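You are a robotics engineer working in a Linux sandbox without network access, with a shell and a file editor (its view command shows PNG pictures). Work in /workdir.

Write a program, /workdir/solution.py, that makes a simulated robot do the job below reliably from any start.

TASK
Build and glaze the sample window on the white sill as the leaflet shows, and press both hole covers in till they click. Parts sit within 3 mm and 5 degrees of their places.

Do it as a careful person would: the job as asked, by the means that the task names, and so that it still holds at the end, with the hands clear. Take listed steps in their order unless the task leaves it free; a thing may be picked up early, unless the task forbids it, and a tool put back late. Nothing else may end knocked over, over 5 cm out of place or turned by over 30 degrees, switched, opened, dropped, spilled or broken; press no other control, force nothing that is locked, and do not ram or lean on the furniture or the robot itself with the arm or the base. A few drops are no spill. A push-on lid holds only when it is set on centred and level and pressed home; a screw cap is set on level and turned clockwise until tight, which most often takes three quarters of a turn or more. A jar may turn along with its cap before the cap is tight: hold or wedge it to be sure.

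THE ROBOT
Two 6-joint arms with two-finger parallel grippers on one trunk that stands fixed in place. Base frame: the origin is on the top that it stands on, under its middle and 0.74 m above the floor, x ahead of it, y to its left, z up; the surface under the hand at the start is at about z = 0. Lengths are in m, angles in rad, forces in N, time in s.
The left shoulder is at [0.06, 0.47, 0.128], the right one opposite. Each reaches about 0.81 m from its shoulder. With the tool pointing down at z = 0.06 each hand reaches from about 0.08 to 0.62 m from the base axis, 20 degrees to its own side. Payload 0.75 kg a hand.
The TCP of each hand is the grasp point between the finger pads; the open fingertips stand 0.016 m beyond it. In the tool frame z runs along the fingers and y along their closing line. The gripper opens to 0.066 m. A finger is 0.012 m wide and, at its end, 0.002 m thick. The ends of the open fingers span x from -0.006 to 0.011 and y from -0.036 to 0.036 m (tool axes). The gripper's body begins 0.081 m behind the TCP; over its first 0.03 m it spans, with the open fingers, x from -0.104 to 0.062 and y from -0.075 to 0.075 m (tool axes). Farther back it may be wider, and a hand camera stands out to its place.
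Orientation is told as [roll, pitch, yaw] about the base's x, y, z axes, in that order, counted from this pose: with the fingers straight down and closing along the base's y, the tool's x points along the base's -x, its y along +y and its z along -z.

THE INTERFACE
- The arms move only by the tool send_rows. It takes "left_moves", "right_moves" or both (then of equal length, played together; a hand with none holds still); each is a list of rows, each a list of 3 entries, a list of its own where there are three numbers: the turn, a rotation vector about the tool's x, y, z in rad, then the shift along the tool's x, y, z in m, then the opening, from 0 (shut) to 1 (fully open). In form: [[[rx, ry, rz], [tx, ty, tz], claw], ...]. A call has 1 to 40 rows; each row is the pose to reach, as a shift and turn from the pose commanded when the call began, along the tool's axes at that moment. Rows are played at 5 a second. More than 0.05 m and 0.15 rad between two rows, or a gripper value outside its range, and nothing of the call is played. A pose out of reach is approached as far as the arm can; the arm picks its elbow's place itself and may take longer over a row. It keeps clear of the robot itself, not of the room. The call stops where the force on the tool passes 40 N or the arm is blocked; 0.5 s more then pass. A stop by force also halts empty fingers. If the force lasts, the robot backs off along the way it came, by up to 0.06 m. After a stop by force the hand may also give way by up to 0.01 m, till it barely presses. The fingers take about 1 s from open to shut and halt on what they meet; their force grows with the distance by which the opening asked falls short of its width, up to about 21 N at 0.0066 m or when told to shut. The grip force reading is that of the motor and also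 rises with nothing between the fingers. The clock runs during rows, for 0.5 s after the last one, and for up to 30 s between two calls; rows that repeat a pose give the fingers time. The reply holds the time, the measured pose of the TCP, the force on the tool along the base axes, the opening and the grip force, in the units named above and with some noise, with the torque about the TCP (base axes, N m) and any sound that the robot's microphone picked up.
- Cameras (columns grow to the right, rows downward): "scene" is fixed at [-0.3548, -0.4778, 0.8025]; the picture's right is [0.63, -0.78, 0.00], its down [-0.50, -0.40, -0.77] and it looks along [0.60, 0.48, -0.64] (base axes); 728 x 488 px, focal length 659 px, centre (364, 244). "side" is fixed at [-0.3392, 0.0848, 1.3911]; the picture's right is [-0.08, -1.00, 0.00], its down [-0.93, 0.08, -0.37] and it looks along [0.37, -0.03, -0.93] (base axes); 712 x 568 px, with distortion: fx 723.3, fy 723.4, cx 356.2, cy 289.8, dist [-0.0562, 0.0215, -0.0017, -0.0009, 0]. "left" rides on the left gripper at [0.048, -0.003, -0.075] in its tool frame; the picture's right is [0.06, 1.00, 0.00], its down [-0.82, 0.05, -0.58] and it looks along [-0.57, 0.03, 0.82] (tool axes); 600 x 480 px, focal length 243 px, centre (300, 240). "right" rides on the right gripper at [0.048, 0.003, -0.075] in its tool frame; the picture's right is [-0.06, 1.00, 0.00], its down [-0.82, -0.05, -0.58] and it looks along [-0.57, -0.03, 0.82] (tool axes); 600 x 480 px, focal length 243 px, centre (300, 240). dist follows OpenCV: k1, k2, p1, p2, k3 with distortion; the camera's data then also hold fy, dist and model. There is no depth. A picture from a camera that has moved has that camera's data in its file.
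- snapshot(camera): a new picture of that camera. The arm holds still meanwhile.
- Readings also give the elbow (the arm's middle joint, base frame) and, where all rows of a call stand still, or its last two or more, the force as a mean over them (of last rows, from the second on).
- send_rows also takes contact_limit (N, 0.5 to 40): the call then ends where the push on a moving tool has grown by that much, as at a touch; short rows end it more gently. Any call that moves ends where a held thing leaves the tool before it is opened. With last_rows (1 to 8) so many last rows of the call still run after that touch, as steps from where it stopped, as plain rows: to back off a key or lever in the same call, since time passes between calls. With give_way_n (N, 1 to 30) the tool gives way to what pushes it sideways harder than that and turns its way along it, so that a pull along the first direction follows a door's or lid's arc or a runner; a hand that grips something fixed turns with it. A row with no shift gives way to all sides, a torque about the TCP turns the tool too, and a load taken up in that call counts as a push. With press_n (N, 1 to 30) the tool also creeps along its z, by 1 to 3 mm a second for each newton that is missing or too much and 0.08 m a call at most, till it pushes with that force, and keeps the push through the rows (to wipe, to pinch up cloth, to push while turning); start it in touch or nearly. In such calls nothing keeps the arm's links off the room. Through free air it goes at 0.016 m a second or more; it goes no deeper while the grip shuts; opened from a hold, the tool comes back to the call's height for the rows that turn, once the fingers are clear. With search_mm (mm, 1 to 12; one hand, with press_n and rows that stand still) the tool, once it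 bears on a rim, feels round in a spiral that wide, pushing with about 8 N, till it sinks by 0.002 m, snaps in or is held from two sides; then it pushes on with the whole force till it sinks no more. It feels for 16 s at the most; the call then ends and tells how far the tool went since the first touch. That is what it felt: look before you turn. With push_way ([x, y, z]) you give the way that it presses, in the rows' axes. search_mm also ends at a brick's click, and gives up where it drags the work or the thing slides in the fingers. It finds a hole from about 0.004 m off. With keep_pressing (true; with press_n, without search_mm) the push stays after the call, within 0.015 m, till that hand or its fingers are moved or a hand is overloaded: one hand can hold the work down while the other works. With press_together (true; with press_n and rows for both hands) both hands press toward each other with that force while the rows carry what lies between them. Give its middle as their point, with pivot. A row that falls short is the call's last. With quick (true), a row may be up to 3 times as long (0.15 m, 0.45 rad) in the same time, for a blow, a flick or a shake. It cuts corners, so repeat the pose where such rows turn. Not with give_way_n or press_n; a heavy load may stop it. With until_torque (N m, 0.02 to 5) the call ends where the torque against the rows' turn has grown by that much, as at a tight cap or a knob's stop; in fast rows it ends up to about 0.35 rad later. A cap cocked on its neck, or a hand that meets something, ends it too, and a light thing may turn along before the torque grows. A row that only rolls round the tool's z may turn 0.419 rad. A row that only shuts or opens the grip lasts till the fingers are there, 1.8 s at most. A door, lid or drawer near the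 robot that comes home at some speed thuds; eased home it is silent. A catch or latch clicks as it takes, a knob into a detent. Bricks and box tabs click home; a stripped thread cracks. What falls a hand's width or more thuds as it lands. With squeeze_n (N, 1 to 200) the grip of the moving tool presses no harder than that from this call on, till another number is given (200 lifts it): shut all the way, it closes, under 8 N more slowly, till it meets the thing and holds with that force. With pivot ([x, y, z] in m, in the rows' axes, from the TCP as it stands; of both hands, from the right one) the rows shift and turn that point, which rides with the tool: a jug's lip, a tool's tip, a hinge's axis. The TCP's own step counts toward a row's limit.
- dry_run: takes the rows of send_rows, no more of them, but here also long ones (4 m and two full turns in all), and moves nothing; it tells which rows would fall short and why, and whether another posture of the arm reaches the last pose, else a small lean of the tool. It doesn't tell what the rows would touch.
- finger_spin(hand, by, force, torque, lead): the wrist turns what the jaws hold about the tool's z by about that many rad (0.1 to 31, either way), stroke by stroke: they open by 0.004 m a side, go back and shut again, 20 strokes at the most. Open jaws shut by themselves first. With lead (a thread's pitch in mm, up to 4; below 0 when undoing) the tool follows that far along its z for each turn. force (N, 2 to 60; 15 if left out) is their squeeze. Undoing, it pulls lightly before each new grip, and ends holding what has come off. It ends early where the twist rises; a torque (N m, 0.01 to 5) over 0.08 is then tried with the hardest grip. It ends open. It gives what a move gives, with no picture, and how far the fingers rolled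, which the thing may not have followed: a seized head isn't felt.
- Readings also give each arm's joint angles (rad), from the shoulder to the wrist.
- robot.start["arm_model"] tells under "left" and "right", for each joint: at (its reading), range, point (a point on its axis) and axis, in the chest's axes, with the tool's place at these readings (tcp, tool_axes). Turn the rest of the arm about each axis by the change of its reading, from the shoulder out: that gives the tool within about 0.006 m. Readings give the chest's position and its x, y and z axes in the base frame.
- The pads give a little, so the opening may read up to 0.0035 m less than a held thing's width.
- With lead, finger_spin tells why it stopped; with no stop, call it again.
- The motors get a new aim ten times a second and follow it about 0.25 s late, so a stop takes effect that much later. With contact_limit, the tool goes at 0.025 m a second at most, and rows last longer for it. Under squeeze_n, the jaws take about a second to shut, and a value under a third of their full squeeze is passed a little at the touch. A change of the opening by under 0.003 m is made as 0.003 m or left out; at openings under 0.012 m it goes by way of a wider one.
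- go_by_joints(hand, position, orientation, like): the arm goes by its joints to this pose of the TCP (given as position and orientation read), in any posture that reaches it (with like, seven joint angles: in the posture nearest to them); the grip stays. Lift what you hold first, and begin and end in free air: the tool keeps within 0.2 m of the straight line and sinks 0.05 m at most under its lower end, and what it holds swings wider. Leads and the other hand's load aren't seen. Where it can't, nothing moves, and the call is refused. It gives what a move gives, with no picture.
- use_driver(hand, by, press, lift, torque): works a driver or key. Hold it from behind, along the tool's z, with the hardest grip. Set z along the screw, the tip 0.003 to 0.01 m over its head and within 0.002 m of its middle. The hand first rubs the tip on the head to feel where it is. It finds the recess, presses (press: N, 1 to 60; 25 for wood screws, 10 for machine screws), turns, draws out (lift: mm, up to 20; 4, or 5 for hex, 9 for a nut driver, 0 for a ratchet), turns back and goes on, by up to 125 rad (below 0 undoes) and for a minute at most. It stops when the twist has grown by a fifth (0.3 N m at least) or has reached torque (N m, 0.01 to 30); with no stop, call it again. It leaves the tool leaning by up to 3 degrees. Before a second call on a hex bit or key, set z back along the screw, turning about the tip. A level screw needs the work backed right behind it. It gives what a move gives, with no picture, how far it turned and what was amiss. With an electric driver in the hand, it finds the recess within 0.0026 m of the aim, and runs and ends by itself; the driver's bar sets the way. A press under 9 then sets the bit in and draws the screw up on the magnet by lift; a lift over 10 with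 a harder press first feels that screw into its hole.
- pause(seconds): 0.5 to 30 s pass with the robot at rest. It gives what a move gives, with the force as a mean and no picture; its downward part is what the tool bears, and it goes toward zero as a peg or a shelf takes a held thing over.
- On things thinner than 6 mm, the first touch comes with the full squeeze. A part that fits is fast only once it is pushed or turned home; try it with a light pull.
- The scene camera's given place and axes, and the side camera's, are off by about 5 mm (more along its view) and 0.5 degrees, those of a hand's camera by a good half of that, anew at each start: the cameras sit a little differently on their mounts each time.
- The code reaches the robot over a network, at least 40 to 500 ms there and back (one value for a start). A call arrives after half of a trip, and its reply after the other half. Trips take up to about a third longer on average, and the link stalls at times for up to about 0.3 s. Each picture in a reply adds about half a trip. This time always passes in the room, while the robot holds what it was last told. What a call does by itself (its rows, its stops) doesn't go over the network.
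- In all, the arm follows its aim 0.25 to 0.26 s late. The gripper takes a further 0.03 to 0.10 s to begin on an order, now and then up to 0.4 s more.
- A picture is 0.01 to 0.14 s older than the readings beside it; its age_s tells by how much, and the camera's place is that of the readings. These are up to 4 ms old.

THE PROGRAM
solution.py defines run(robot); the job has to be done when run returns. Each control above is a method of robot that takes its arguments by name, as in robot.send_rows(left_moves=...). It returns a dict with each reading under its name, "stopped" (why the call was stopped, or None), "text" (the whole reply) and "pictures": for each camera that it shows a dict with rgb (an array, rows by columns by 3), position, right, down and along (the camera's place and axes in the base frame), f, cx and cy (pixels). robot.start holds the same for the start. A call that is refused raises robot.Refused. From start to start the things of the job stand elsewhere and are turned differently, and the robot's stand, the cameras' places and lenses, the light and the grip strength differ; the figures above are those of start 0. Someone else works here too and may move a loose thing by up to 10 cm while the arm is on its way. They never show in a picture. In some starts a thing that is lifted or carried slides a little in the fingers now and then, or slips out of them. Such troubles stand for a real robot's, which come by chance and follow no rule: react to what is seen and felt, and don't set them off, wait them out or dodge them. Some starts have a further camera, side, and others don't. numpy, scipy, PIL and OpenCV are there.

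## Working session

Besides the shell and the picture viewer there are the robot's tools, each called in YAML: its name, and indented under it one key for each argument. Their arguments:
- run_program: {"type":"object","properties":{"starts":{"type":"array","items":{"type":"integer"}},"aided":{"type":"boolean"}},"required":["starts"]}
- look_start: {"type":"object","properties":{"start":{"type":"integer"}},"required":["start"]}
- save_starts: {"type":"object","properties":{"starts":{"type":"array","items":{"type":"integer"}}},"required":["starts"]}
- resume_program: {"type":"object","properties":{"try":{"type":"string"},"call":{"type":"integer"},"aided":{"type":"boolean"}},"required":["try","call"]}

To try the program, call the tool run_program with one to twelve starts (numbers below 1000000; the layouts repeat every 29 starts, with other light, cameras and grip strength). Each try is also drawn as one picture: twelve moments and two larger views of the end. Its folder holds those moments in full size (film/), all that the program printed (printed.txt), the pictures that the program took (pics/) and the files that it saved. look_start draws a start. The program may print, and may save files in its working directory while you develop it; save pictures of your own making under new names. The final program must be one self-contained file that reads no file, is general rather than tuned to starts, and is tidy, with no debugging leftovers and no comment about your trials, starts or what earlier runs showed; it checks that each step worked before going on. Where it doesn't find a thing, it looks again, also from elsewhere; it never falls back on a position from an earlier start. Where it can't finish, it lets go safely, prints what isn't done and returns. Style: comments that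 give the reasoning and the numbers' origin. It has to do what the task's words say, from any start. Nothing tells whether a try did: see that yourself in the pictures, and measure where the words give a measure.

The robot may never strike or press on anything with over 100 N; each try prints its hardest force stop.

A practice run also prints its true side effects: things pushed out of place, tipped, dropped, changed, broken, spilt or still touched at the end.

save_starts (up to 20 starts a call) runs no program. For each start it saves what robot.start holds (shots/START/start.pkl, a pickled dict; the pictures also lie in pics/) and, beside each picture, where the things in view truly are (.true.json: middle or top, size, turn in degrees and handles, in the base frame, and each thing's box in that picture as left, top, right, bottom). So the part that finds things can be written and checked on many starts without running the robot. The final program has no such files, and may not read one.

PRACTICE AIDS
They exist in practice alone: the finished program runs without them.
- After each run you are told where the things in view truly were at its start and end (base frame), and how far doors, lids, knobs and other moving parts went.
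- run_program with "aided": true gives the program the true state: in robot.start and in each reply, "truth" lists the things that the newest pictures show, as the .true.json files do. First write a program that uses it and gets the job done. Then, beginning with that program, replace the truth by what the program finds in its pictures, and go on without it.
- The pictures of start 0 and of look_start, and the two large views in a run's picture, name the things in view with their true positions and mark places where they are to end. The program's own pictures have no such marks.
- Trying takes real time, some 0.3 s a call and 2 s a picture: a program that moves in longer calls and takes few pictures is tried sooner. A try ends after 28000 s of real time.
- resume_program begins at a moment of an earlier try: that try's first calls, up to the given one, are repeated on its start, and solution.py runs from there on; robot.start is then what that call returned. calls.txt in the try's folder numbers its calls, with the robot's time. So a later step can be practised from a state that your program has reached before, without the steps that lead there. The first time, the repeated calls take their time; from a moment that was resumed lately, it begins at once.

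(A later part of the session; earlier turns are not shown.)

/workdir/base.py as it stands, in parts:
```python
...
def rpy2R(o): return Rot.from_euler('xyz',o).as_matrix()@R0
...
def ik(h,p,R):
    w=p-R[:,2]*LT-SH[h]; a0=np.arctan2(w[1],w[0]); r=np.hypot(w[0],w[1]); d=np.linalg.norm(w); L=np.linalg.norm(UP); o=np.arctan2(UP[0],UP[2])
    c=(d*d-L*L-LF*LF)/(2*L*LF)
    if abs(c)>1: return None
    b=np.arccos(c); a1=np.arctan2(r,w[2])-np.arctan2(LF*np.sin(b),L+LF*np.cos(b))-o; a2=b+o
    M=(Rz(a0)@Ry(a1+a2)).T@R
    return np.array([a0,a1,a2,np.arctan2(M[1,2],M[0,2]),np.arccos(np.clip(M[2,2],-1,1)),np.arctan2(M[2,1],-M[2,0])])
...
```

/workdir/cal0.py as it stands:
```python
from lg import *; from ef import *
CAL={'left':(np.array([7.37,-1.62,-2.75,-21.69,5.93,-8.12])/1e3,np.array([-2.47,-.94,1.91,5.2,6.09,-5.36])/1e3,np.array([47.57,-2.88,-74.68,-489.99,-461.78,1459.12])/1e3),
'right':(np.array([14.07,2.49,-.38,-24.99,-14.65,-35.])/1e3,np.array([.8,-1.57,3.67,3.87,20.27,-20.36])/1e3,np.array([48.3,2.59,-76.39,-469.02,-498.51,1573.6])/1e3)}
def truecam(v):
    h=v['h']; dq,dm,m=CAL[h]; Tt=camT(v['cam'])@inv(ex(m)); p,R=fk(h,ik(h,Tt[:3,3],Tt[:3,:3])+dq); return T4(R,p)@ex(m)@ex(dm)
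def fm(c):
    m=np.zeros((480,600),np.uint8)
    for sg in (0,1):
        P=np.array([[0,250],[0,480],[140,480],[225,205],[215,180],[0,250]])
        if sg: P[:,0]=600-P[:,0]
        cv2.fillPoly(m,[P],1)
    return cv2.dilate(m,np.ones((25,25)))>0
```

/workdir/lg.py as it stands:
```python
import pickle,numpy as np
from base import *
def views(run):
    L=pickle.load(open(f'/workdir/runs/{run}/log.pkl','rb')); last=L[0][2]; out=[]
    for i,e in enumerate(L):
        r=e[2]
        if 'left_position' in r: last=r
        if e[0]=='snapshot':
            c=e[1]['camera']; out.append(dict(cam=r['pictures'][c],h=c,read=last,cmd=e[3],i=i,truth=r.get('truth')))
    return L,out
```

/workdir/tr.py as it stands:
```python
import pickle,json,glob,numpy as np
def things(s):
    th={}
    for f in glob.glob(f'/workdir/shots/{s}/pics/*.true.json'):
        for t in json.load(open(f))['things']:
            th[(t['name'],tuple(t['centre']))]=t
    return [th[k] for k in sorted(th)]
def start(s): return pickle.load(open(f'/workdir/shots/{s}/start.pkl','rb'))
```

View /workdir/v/a.png

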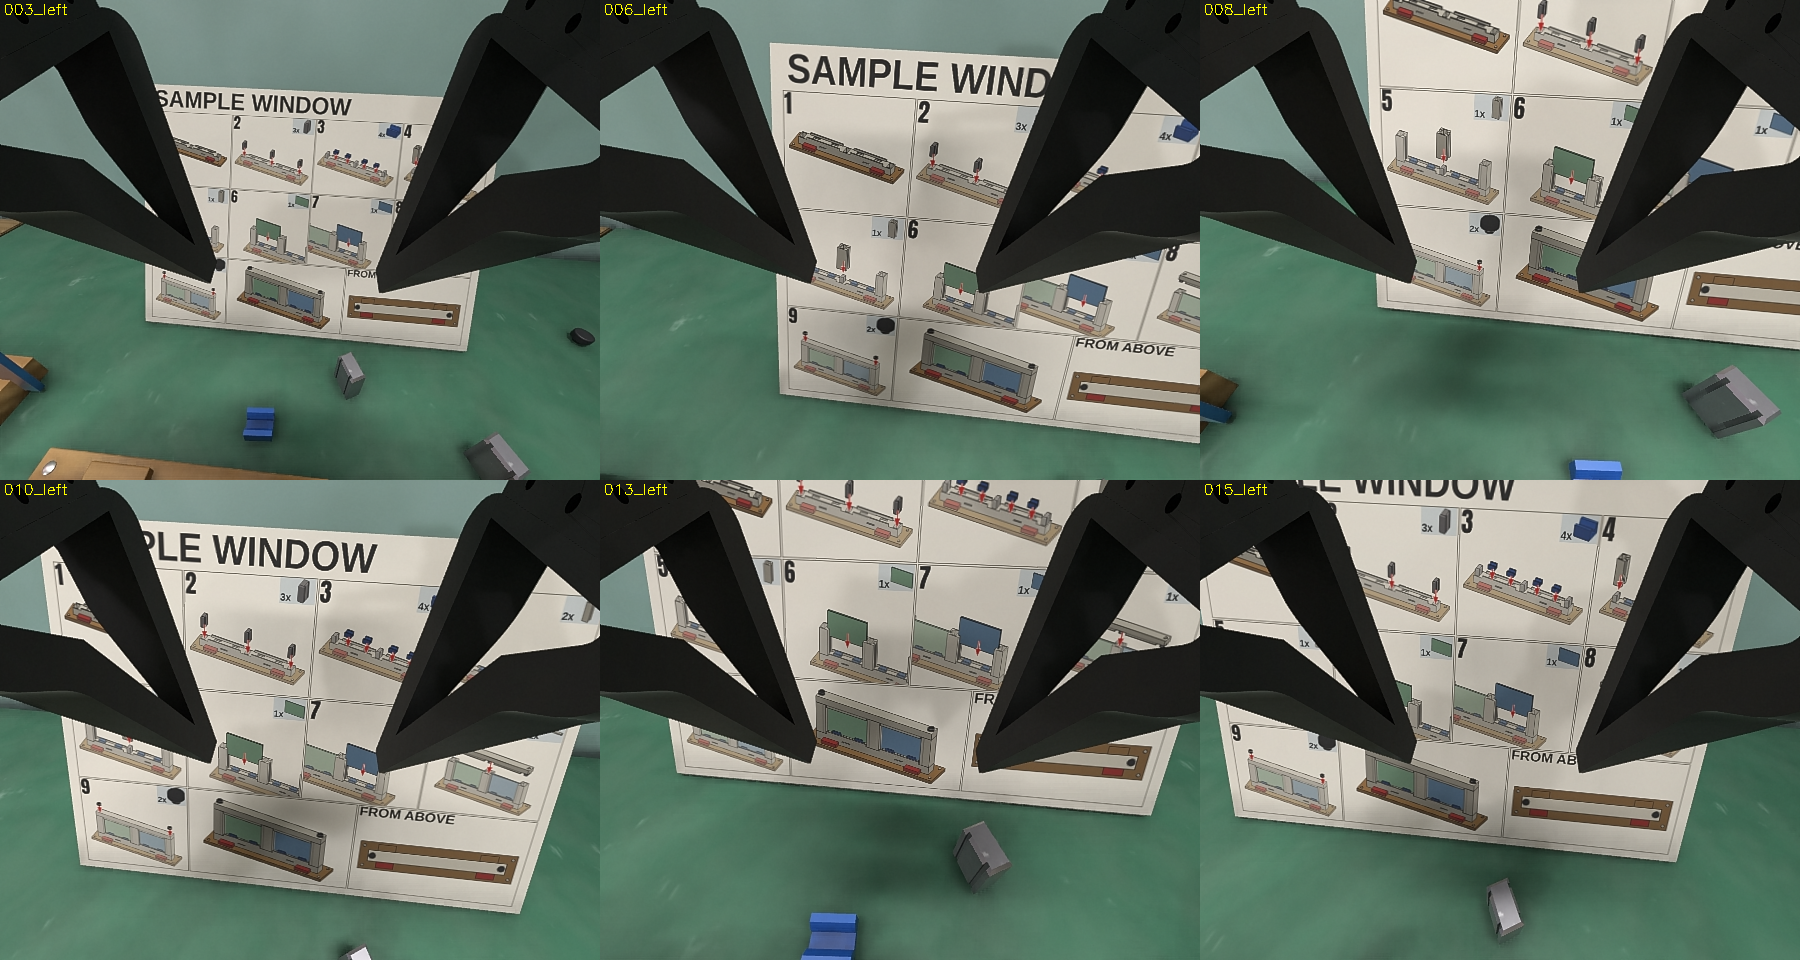

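```bash
cd /workdir; cat > f1.py <<'E'
from lg import *
import sys
np.set_printoptions(precision=1,suppress=True,linewidth=200)
L=pickle.load(open('runs/007_start0/log.pkl','rb'))
h='right'; pa=None; pc=None
for i,e in enumerate(L):
    if e[0]!='send_rows' or h+'_moves' not in e[1]: continue
    r=e[2]; a=ik(h,np.array(r[h+'_position']),rpy2R(r[h+'_orientation'])); c=ik(h,*e[3][h])
    if pa is not None: print(i,len(e[1][h+'_moves']),'dc',' '.join('%7.1f'%x for x in (c-pc)*1e3),'| da',' '.join('%7.1f'%x for x in (a-pa)*1e3),'| c-a',' '.join('%6.1f'%x for x in (c-a)*1e3))
    pa,pc=a,c
E
python f1.py; cat e3.py | head -50
```

```text
5 8 dc     0.0    54.9   189.5     0.0  -244.4     0.0 | da    -1.9    54.5   187.6     2.7  -242.9    -9.6 | c-a   -1.9    8.0    6.3    1.6   -3.5    3.0
6 1 dc    -1.5     6.4     5.1     1.3    -2.8     2.4 | da    -0.1     9.2     4.3    -0.1    -5.5     2.7 | c-a   -3.3    5.2    7.1    2.9   -0.8    2.7
7 1 dc    -1.4    -0.9     1.6     1.3     1.6     0.2 | da     0.2     0.3     0.2    -0.9    -0.0     0.5 | c-a   -5.0    4.0    8.4    5.2    0.8    2.4
9 5 dc     0.0    36.4    45.0     0.8   -81.4    -2.4 | da    -4.0    33.5    41.2     6.4   -75.3    -0.8 | c-a   -1.0    6.9   12.3   -0.4   -5.2    0.8
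10 1 dc     1.6     0.4     5.6    -3.0    -3.6     0.5 | da     0.7     0.6     9.0    -0.8    -6.9     0.8 | c-a   -0.2    6.7    8.9   -2.7   -1.9    0.5
12 6 dc     0.0     0.0     0.0     0.0     0.0     0.0 | da    -0.4     0.4     2.5     0.0    -2.9    -0.5 | c-a    0.2    6.3    6.4   -2.7    1.0    1.0
14 6 dc     0.0   -47.5   -61.6    -0.9   109.1     2.9 | da     0.2   -17.1   -48.0    -0.7   104.9     1.4 | c-a    0.0  -24.2   -7.2   -2.9    5.2    2.5
15 8 dc    -0.0   -40.1  -199.8     2.8   266.1    -1.9 | da    -0.3   -28.9   -70.6    -1.1   113.4     2.4 | c-a    0.3  -35.4 -136.4    0.9  157.9   -1.8
17 10 dc    -0.3     7.3  -144.7    -1.0   151.3     2.2 | da     1.5   -16.4  -264.4    -0.2   300.1     2.6 | c-a   -1.5  -11.7  -16.7    0.2    9.1   -2.2
18 13 dc   410.4   200.6  -340.4    -1.3    86.4   509.5 | da   416.7   176.9  -339.4   -12.2    86.1   508.0 | c-a   -7.8   12.1  -17.7   11.1    9.4   -0.8
20 17 dc     0.0     0.0     0.0     0.0     0.0 -1396.3 | da    -2.0     8.9   -16.7     3.1     9.2 -1391.1 | c-a   -5.8    3.2   -1.0    8.0    0.3   -5.9
22 25 dc  -300.7  -381.3   749.4     0.0  -368.1  1444.7 | da  -304.3  -360.9   742.8     6.7  -368.1  1434.3 | c-a   -2.2  -17.1    5.6    1.3    0.3    4.5
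23 7 dc     0.0    47.9   135.1     0.0  -183.0     0.0 | da     0.2    16.9   140.9    -0.7  -187.5     3.7 | c-a   -2.4   13.9   -0.2    2.0    4.8    0.8
24 1 dc    -1.9    11.1    -0.1     1.6     3.8     0.6 | da    -0.9    15.9     0.6    -0.8     1.3     4.0 | c-a   -3.4    9.0   -0.9    4.4    7.3   -2.7
25 3 dc     0.0    10.3    16.1     0.2   -26.4    -0.7 | da     0.1     8.8    10.9    -0.7   -22.5    -0.1 | c-a   -3.5   10.5    4.3    5.3    3.4   -3.3
26 1 dc    -1.3     0.3     5.3     2.8    -2.8    -2.5 | da    -0.6     1.1     5.1     0.9    -3.4    -1.0 | c-a   -4.2    9.7    4.5    7.3    4.0   -4.8
27 1 dc    -0.8    -0.6     1.2     2.1    -0.1    -1.7 | da    -0.8     0.9     4.4     2.7    -1.5    -2.9 | c-a   -4.1    8.1    1.4    6.7    5.5   -3.7
28 1 dc    -0.1    -1.3    -2.3    -0.1     1.2     0.6 | da    -0.1    -0.0     0.7     0.0    -0.7    -0.1 | c-a   -4.1    6.8   -1.7    6.6    7.4   -2.9
29 1 dc     0.0    -1.3    -2.9    -0.1     1.8     0.7 | da    -0.9    -0.1     0.2     1.8     0.9    -1.5 | c-a   -3.2    5.6   -4.7    4.7    8.2   -0.7
30 1 dc     0.7    -1.3    -3.0    -1.5     1.0     1.9 | da     0.9     1.1    -2.0    -0.9     8.4     2.2 | c-a   -3.3    3.1   -5.7    4.1    0.8   -0.9
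31 1 dc     0.0    -2.2    -1.4    -0.8    -5.7     0.2 | da     0.3    -0.6    -0.5    -0.8    -1.6     0.6 | c-a   -3.6    1.6   -6.6    4.0   -3.3   -1.4
32 1 dc    -0.2    -1.7    -1.0    -0.2    -4.4    -0.3 | da    -0.9    -0.0     0.3     0.9    -7.8    -1.2 | c-a   -3.0   -0.1   -7.9    3.0    0.1   -0.5
33 1 dc     0.5    -1.7    -1.2    -0.9     1.8     0.6 | da    -0.1     0.5    -3.0     1.0     0.7    -0.4 | c-a   -2.4   -2.3   -6.2    1.1    1.3    0.6
35 1 dc     0.0     3.5     5.4     0.1    -8.8    -0.3 | da     0.9    -1.2     0.8    -1.6    -5.0     1.4 | c-a   -3.2    2.4   -1.6    2.8   -2.5   -1.1
36 1 dc     0.0     3.5     5.3     0.1    -8.8    -0.3 | da    -1.0     0.6    -0.7    -0.4    -9.4    -0.9 | c-a   -2.2    5.3    4.3    3.3   -1.9   -0.4
37 1 dc     0.0     3.6     5.2     0.1    -8.8    -0.3 | da     0.5     0.5     1.4     0.9    -9.5     0.1 | c-a   -2.7    8.5    8.0    2.5   -1.2   -0.8
38 1 dc     0.0     3.7     5.0     0.1    -8.7    -0.3 | da     0.6     4.2     5.6    -1.0    -8.1     0.7 | c-a   -3.2    7.9    7.5    3.5   -1.8   -1.7
39 1 dc     0.0     3.8     4.9     0.1    -8.7    -0.3 | da    -0.6     4.1     4.3     0.1    -8.5    -0.8 | c-a   -2.6    7.5    8.1    3.6   -2.1   -1.2
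40 1 dc     0.0     3.8     4.8     0.1    -8.7    -0.3 | da    -0.1     2.1     6.9     1.2   -10.7    -0.7 | c-a   -2.6    9.3    6.0    2.5   -0.1   -0.7
41 1 dc     0.0     3.9     4.7     0.1    -8.7    -0.3 | da    -0.4     3.1     3.1     0.1    -6.2    -0.6 | c-a   -2.2   10.1    7.7    2.5   -2.5   -0.4
42 1 dc     0.0     4.0     4.6     0.1    -8.6    -0.3 | da    -0.1     5.3     3.3    -1.0    -6.8    -1.9 | c-a   -2.1    8.9    9.0    3.6   -4.4    1.2
43 1 dc     0.0     4.1     4.5     0.1    -8.6    -0.3 | da    -0.6     5.1     4.7     0.1    -9.8    -0.9 | c-a   -1.5    7.9    8.8    3.6   -3.2    1.8
44 1 dc     0.0     4.2     4.4     0.1    -8.6    -0.3 | da     0.3     4.0     4.3     0.1    -8.3     0.1 | c-a   -1.9    8.1    8.9    3.6   -3.5    1.4
45 1 dc     0.0     4.2     4.3     0.1    -8.6    -0.3 | da    -0.4     3.9     3.4     0.1    -7.3    -0.6 | c-a   -1.5    8.4    9.8    3.6   -4.7    1.7
46 1 dc     0.0     4.3     4.2     0.1    -8.5    -0.3 | da     0.0     3.2     6.3     0.1    -9.6     1.7 | c-a   -1.5    9.6    7.7    3.7   -3.7   -0.3
47 1 dc     0.0     4.4     4.1     0.1    -8.5    -0.3 | da    -0.3     7.1     0.1     0.1    -7.2    -2.5 | c-a   -1.2    6.8   11.7    3.7   -5.1    1.9
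48 1 dc     0.0     4.4     4.0     0.1    -8.5    -0.3 | da    -0.3     2.6     7.4     1.2   -11.7    -1.1 | c-a   -0.9    8.7    8.4    2.6   -1.9    2.7
49 1 dc     0.0     4.5     3.9     0.1    -8.5    -0.3 | da     0.7     5.7     1.6    -1.0    -5.6     1.0 | c-a   -1.6    7.5   10.8    3.7   -4.8    1.4
51 1 dc     0.0     0.0     0.0     0.0     0.0     0.0 | da    -0.0    -0.5     2.3     0.0    -1.8    -0.1 | c-a   -1.6    7.9    8.5    3.7   -3.0    1.5
52 2 dc     0.0   -17.6   -16.3    -0.5    34.0     1.1 | da    -0.9    -0.3    -2.0    -0.1    26.5    -0.7 | c-a   -0.8   -9.4   -5.8    3.3    4.4    3.3
53 4 dc     0.0     0.0     0.0     0.0     0.0     0.0 | da     0.2     0.1    -1.3    -1.1     2.9     0.7 | c-a   -1.0   -9.5   -4.5    4.4    1.5    2.6
54 6 dc     0.0   -60.4   -85.6    -1.6   146.0     4.5 | da    -1.6   -51.4   -81.9    -3.1   140.4     4.4 | c-a    0.7  -18.4   -8.2    5.9    7.1    2.6
56 12 dc    -0.7   -32.9  -393.2    -5.8   445.7    -4.0 | da     1.4   -49.3  -384.0     2.6   441.2     0.0 | c-a   -1.4   -2.1  -17.5   -2.5   11.6   -1.4
57 14 dc  -164.6  -402.0   507.9     3.0  -117.8  -601.5 | da  -168.1  -397.1   489.8     3.9  -109.7  -607.9 | c-a    2.1   -7.0    0.6   -3.4    3.5    5.0
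58 11 dc     0.0    57.5   303.9     0.0  -361.5     0.0 | da     0.2    40.1   300.5     0.5  -359.1     1.2 | c-a    1.9   10.4    4.1   -3.9    1.1    3.8
59 1 dc     1.5     8.3     3.3    -3.1     0.9     3.0 | da     0.6     6.4     6.6    -0.4    -7.3     2.5 | c-a    2.8   12.4    0.7   -6.6    9.3    4.4
60 1 dc     1.0     3.3    -2.0    -2.8     6.7     1.1 | da     2.0     6.4     1.4    -5.8     8.3     3.0 | c-a    1.8    9.3   -2.7   -3.5    7.7    2.5
62 5 dc     0.0    40.1    62.2     0.8  -102.3    -2.1 | da     1.0    38.9    53.4    -1.1   -93.6     0.5 | c-a    0.8   10.5    6.2   -1.7   -1.0   -0.1
64 6 dc     0.0     0.0     0.0     0.0     0.0     0.0 | da     0.4     3.3     0.9    -0.4    -5.1     0.5 | c-a    0.3    7.2    5.3   -1.3    4.1   -0.6
66 6 dc     0.0   -51.2   -85.0    -1.0   136.1     2.8 | da     1.2   -33.7   -65.1    -0.1   127.4     2.3 | c-a   -0.9  -10.3  -14.6   -2.2   12.9   -0.1
67 10 dc     0.9   -48.6  -292.1     2.3   352.7    -1.3 | da    -3.0   -53.3  -288.0     3.5   352.4    -9.7 | c-a    3.0   -5.6  -18.7   -3.3   13.3    8.3
69 2 dc    -3.0     6.9   -40.5     3.3    44.7    -8.4 | da    -0.5    -1.1   -38.7     1.4    42.5     1.6 | c-a    0.5    2.4  -20.6   -1.4   15.5   -1.6
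def run(robot):
    s=Rob(robot)
    try:
        s.move('right',[0.3,-0.35,0.28],T(),quiet=True)
        for h,p in (('left',[.35,.2,.22]),('right',[.42,-.3,.22])):
            s.move(h,p,T(0,10),quiet=True)
            for g in (1,.75,.5,.25,.1,0,1):
                s.rows(h,[s.cmd[h]]*6,grip=g); s.snap(h)
        def orbit(h,c,top,zs,yaws):
            for yaw in yaws:
                for z,back,pit in zs:
                    R=T(yaw,pit); p=np.array([c[0],c[1],z])-Rz(np.radians(yaw))[:,0]*back
                    if not ok(h,p,R): continue
                    p0,Rc=s.cmd[h]
                    if np.linalg.norm(p-p0)>.08 or abs(ik(h,p,R)[5]-ik(h,p0,Rc)[5])>.3:
                        s.move(h,[p0[0],p0[1],max(top,p0[2])],Rc,quiet=True); s.move(h,[p[0],p[1],max(top,p[2])],R,quiet=True)
                    s.move(h,p,R,hold=2,quiet=True); s.snap(h)
        orbit('right',(.502,-.301),.16,[(.03,-.01,0),(.035,.04,0)],[0,70,-90])
        orbit('right',(.417,.017),.16,[(.075,-.02,0),(.07,.03,0)],[0,45,90])
        orbit('right',(.357,-.102),.16,[(.075,-.02,0),(.07,.02,0)],[-64,26,160])
        orbit('right',(.268,-.239),.16,[(.135,-.03,0),(.135,.03,0)],[-65,0,60,120,190])
        orbit('right',(.334,-.336),.16,[(.135,-.03,0),(.135,.03,0)],[-70,20,110,180])
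        orbit('right',(.164,-.12),.16,[(.07,-.02,0),(.07,.05,0)],[0,90,180])
        s.move('right',[.2,-.2,.2],s.cmd['right'][1]); s.move('right',[0.3,-0.35,0.28],T(),quiet=True)
        orbit('left',(.122,.264),.16,[(.04,-.02,0),(.04,.03,0)],[-21,-70,-111,-160])
        orbit('left',(.369,.104),.16,[(.045,-.02,0),(.065,.03,0)],[-86,0,40])
        orbit('left',(.35,.415),.18,[(.14,-.02,0),(.135,.06,0),(.2,0,0)],[-170,-90,-45,0,45,90])
        orbit('left',(.17,.2),.18,[(.07,-.02,0),(.07,.05,0)],[0,-90,-180])
        h='left'; s.move(h,[.25,.15,.15],s.cmd[h][1]); s.move(h,[.3,.1,.12],T(),hold=5)
        for j in range(6):
            a=ik(h,*s.cmd[h])
            for k in list(range(1,9))+list(range(7,-9,-1))+list(range(-7,1)):
                b=a.copy(); b[j]+=k*(.004 if j in(1,2) else .003); s.rows(h,[fk(h,b)],quiet=True)
    finally: s.save()
```

```bash
cd /workdir; python -c "
from lg import *; from mon import *
L,V=views('006_start0')
ims=[]
for k in (14,15,16,17,48,49,50,51,66,69,72,73): 
    im=cv2.rotate(V[k]['cam']['rgb'][...,::-1].copy(),cv2.ROTATE_180); cv2.putText(im,str(k),(5,470),0,.7,(0,255,255),2); ims.append(im)
mon(ims,cols=3)
import tr
for s in range(29):
    st=tr.start(s); print(s,st['chest position'],st['chest axes'][0],st['left_position'],st['right_position'])
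print(st['arm_model']); print(st.keys())
"
```

```text
0 [-0.0, 0.0002, 0.1281] [1.0, -0.0004, 0.0] [0.3351, 0.1095, 0.2272] [0.3272, -0.1322, 0.2695]
1 [0.0, 0.0, 0.128] [1.0, -0.0004, 0.0] [0.3407, 0.2417, 0.2285] [0.2745, -0.0894, 0.2745]
2 [0.0001, 0.0001, 0.128] [1.0, -0.0004, 0.0] [0.3431, 0.0802, 0.227] [0.35, -0.2253, 0.2286]
3 [0.0002, 0.0, 0.128] [1.0, -0.0004, 0.0] [0.3265, 0.1334, 0.228] [0.3285, -0.1289, 0.2683]
4 [0.0, 0.0001, 0.1279] [1.0, -0.0004, 0.0] [0.3388, 0.2447, 0.2289] [0.2862, -0.0389, 0.2275]
5 [-0.0001, -0.0001, 0.1279] [1.0, -0.0004, 0.0] [0.3366, 0.1047, 0.2607] [0.291, -0.2001, 0.2885]
6 [0.0001, 0.0001, 0.1281] [1.0, -0.0004, 0.0] [0.3322, 0.2531, 0.2288] [0.3511, -0.0414, 0.2282]
7 [0.0001, 0.0001, 0.128] [1.0, -0.0004, 0.0] [0.3112, 0.167, 0.2286] [0.2734, -0.0919, 0.272]
8 [-0.0001, 0.0, 0.1282] [1.0, -0.0004, 0.0] [0.2849, 0.0433, 0.26] [0.4188, -0.3031, 0.2279]
9 [-0.0001, 0.0, 0.128] [1.0, -0.0004, 0.0] [0.3022, 0.3636, 0.3182] [0.2887, 0.0019, 0.2265]
10 [0.0001, 0.0, 0.1278] [1.0, -0.0004, 0.0] [0.2869, 0.0243, 0.2264] [0.4062, -0.3278, 0.2497]
11 [0.0002, 0.0001, 0.128] [1.0, 0.0, 0.0] [0.3508, 0.0342, 0.2263] [0.2714, -0.2269, 0.3111]
12 [-0.0001, -0.0, 0.1279] [1.0, -0.0004, 0.0] [0.3309, 0.1217, 0.2639] [0.3124, -0.1633, 0.2283]
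13 [0.0001, 0.0001, 0.128] [1.0, -0.0004, 0.0] [0.3401, 0.0903, 0.2267] [0.3479, -0.2303, 0.2284]
14 [0.0001, -0.0, 0.1281] [1.0, -0.0004, 0.0] [0.3616, 0.2094, 0.2284] [0.3261, -0.1349, 0.2556]
15 [-0.0001, 0.0001, 0.128] [1.0, -0.0004, 0.0] [0.3666, 0.1994, 0.2279] [0.337, -0.1048, 0.2277]
16 [-0.0001, -0.0003, 0.128] [1.0, -0.0004, 0.0] [0.3381, 0.2462, 0.2289] [0.3498, -0.0476, 0.2261]
17 [0.0, -0.0002, 0.1281] [1.0, -0.0004, 0.0] [0.3116, 0.2786, 0.2703] [0.3467, -0.0655, 0.2471]
18 [-0.0001, 0.0, 0.128] [1.0, -0.0004, 0.0] [0.3309, 0.1229, 0.2675] [0.3195, -0.1502, 0.2601]
19 [-0.0001, 0.0001, 0.1279] [1.0, 0.0, 0.0] [0.3194, 0.1507, 0.2734] [0.3964, -0.4695, 0.2676]
20 [-0.0001, -0.0001, 0.1279] [1.0, -0.0004, 0.0] [0.2745, 0.088, 0.2763] [0.4166, -0.3274, 0.2288]
21 [-0.0001, -0.0, 0.1281] [1.0, -0.0004, 0.0] [0.3464, 0.0654, 0.227] [0.3166, -0.156, 0.2283]
22 [-0.0001, 0.0001, 0.128] [1.0, -0.0004, 0.0] [0.3477, 0.0587, 0.2267] [0.3071, -0.2848, 0.3421]
23 [0.0, -0.0, 0.128] [1.0, -0.0004, 0.0] [0.3192, 0.15, 0.2282] [0.3573, -0.2164, 0.2279]
24 [-0.0001, -0.0002, 0.1281] [1.0, -0.0004, 0.0] [0.285, 0.307, 0.3451] [0.2871, -0.028, 0.2473]
25 [-0.0002, 0.0001, 0.128] [1.0, 0.0, 0.0] [0.3291, 0.127, 0.228] [0.3954, -0.4696, 0.221]
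26 [-0.0001, 0.0001, 0.1282] [1.0, -0.0004, 0.0] [0.3173, 0.2729, 0.3051] [0.2876, -0.0244, 0.2269]
27 [-0.0001, 0.0001, 0.1279] [1.0, -0.0004, 0.0] [0.3348, 0.2504, 0.2676] [0.3401, -0.0931, 0.2271]
28 [0.0, -0.0, 0.1279] [1.0, -0.0004, 0.0] [0.3471, 0.4058, 0.288] [0.2885, -0.0082, 0.2266]
{'left': {'at': [0.22009, -0.19129, 0.0, 1.58179, -0.00052, 1.76488, 0.21869], 'range': [[-3.05433, 3.05433], [-1.81514, 1.22173], [0.0, 0.0], [0.03491, 3.10669], [-3.05433, 3.05433], [-1.8326, 2.19911], [-3.05433, 3.05433]], 'point': [[0.06, 0.47, -0.048], [0.06, 0.47, 0.0], [0.06, 0.47, 0.0], [0.0614, 0.4697, 0.3059], [0.2534, 0.4267, 0.3418], [0.3494, 0.4052, 0.3597], [0.348, 0.4056, 0.2549]], 'axis': [[0.0, 0.0, -1.0], [0.2184, 0.9759, 0.0], [0.0, 0.0, 0.0], [0.2184, 0.9759, 0.0], [-0.96, 0.2148, -0.1793], [0.2183, 0.9759, 0.0005], [0.0133, -0.0035, 0.9999]], 'slides': [False, False, False, False, False, False, False], 'tcp': [0.3468, 0.4059, 0.16], 'tool_axes': [[-0.9999, 0.0005, 0.0125], [0.0006, 1.0, 0.0035], [-0.0125, 0.0035, -0.9999]]}, 'right': {'at': [1.11073, 0.69761, 0.0, 0.50929, 0.00122, 1.95145, 1.10741], 'range': [[-3.05433, 3.05433], [-1.81514, 1.22173], [0.0, 0.0], [0.03491, 3.10669], [-3.05433, 3.05433], [-1.8326, 2.19911], [-3.05433, 3.05433]], 'point': [[0.06, -0.47, -0.048], [0.06, -0.47, 0.0], [0.06, -0.47, 0.0], [0.1658, -0.2564, 0.1917], [0.2488, -0.0889, 0.2628], [0.2903, -0.0052, 0.2984], [0.2894, -0.0067, 0.1937]], 'axis': [[0.0, 0.0, 1.0], [-0.896, 0.444, 0.0], [0.0, 0.0, 0.0], [-0.896, 0.444, 0.0], [0.4149, 0.8374, 0.3558], [-0.8962, 0.4436, 0.0011], [-0.0085, -0.0146, -0.9999]], 'slides': [False, False, False, False, False, False, False], 'tcp': [0.2887, -0.0081, 0.0987], 'tool_axes': [[-1.0, -0.0029, 0.0077], [-0.0031, 0.9999, -0.0146], [-0.0077, -0.0146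, -0.9999]]}}
dict_keys(['stopped', 'text', 'time', 'left_position', 'left_orientation', 'left_contact_force', 'left_wrist_torque', 'left_finger_gap', 'left_gripper_force', 'left_joint angles', 'left_elbow', 'right_position', 'right_orientation', 'right_contact_force', 'right_wrist_torque', 'right_finger_gap', 'right_gripper_force', 'right_joint angles', 'right_elbow', 'chest position', 'chest axes', 'pictures', 'arm_model'])
```

View /workdir/v/a.png

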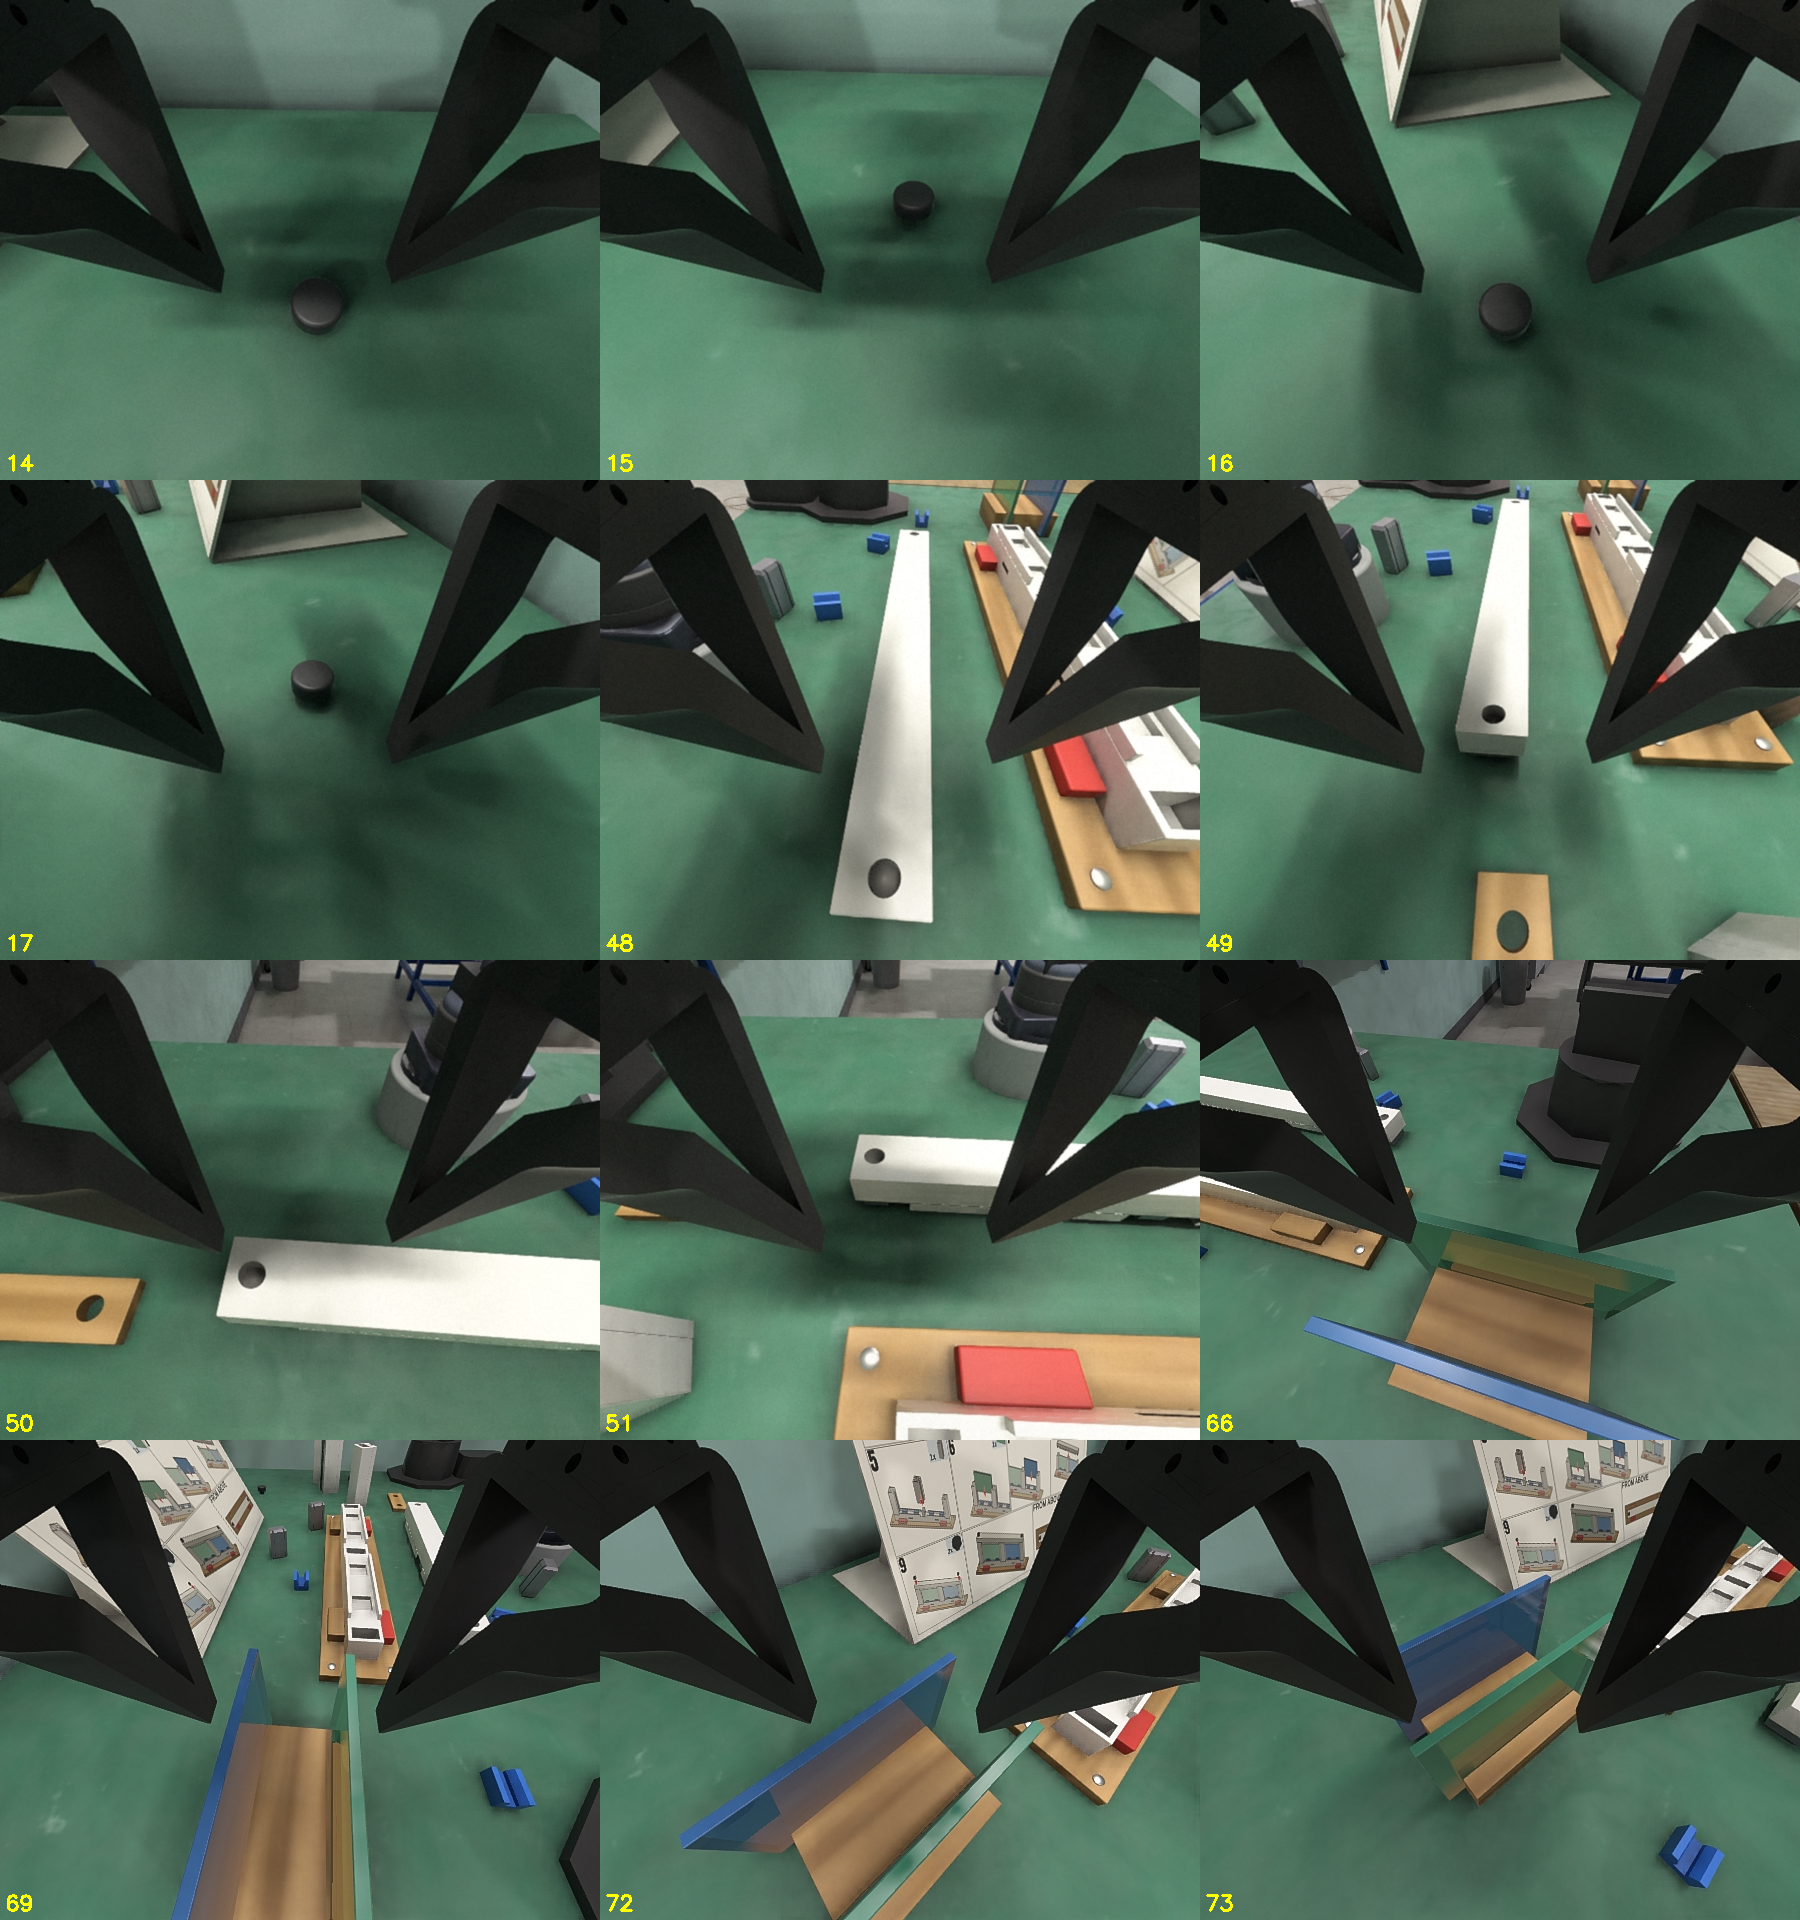

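```bash
cd /workdir; ls runs/007_start0/pics | grep png | tr '\n' ' '; python -c "
from lg import *; from mon import *
L,V=views('007_start0')
ims=[]
for k,v in enumerate(V): 
    im=cv2.rotate(v['cam']['rgb'][...,::-1].copy(),cv2.ROTATE_180); cv2.putText(im,str(k),(5,470),0,.7,(0,255,255),2); ims.append(im)
mon([ims[i] for i in (1,2,4,5,-2,-1)],cols=3)
"; cat a3.py
```

```text
000_left.png 000_right.png 000_scene.png 000_side.png 010_right.png 014_right.png 016_right.png 020_right.png 024_left.png 027_left.png 043_right.png 062_right.png 068_right.png 076_right.png 078_right.png 081_right.png 084_right.png from cal0 import *
from scipy.optimize import least_squares
np.set_printoptions(precision=2,suppress=True,linewidth=160)
L,V=views('005_start0'); p,Ms=pickle.load(open('sillfit2.pkl','rb'))
MT={'left':ex(np.array([47.6,-2.8,-75.5,-490.1,-461.6,1459.2])/1e3),'right':ex(np.array([47.6,2.8,-75.5,-469.1,-498.1,1574.])/1e3)}
FM={'left':np.array([-2.35,-.73,1.13,2.84,2.98,1.52])/1e3,'right':np.array([2.21,-1.38,3.05,.93,2.28,-.47])/1e3}
D=[]
for v,M in zip(V,Ms):
    h=v['h']; Tt=camT(v['cam'])@inv(MT[h]); a=ik(h,Tt[:3,3],Tt[:3,:3]); ac=ik(h,*v['cmd'][h]); D.append((h,a,ac-a,M))
def lever(h,a):
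    R=Rz(a[0])@Ry(a[1]); e=SH[h]+R@UP; R2=R@Ry(a[2]); w=e+R2[:,2]*LF; R3=R2@Rz(a[3]); z=(R3@Ry(a[4]))[:,2]; g=np.array([0,0,-1.]); y=R[:,1]
    return np.array([0,np.cross(w+.05*z-SH[h],g)@y,np.cross(w+.05*z-e,g)@y,np.cross(.2*z,g)@R2[:,2],np.cross(.2*z,g)@R3[:,1],0])
def run(use):
    def res(x):
        out=[]
        for h,a,e,M in D:
            o=x[4+30*(h=='right'):][:30]; q=a+o[:6]
            if 'sag' in use: q=q+o[12:18]*lever(h,a)*3
            if 'cmd' in use: q=q+o[18:24]*e*100
            if 'sign' in use: q=q+o[24:30]*np.tanh(lever(h,a)/.01)
            pp,R=fk(h,q); Tp=T4(R,pp)@MT[h]@ex(FM[h]+o[6:12]); Tc=T4(Rz(x[3]),x[:3])@inv(M); P=np.array([0,0,.12])
            out.append(np.r_[tf(Tc,P)-tf(Tp,P),Rot.from_matrix(Tc[:3,:3]@Tp[:3,:3].T).as_rotvec()*.1]*1e3)
        return np.r_[np.ravel(out)/.2,x[4:]/np.tile([.04]*6+[.0006]*3+[.004]*3+[.01]*18,2)]
    s=least_squares(res,np.r_[.29,.07,.01,0,np.zeros(60)],loss='soft_l1'); x=s.x
    print(use,x[:4]*1e3,res(x)[:-60].reshape(-1,6).std(0)*.2)
    for o in x[4:].reshape(2,5,6)*1e3: print('   ',*o)
run([]);run(['sag']);run(['sag','cmd','sign'])
```

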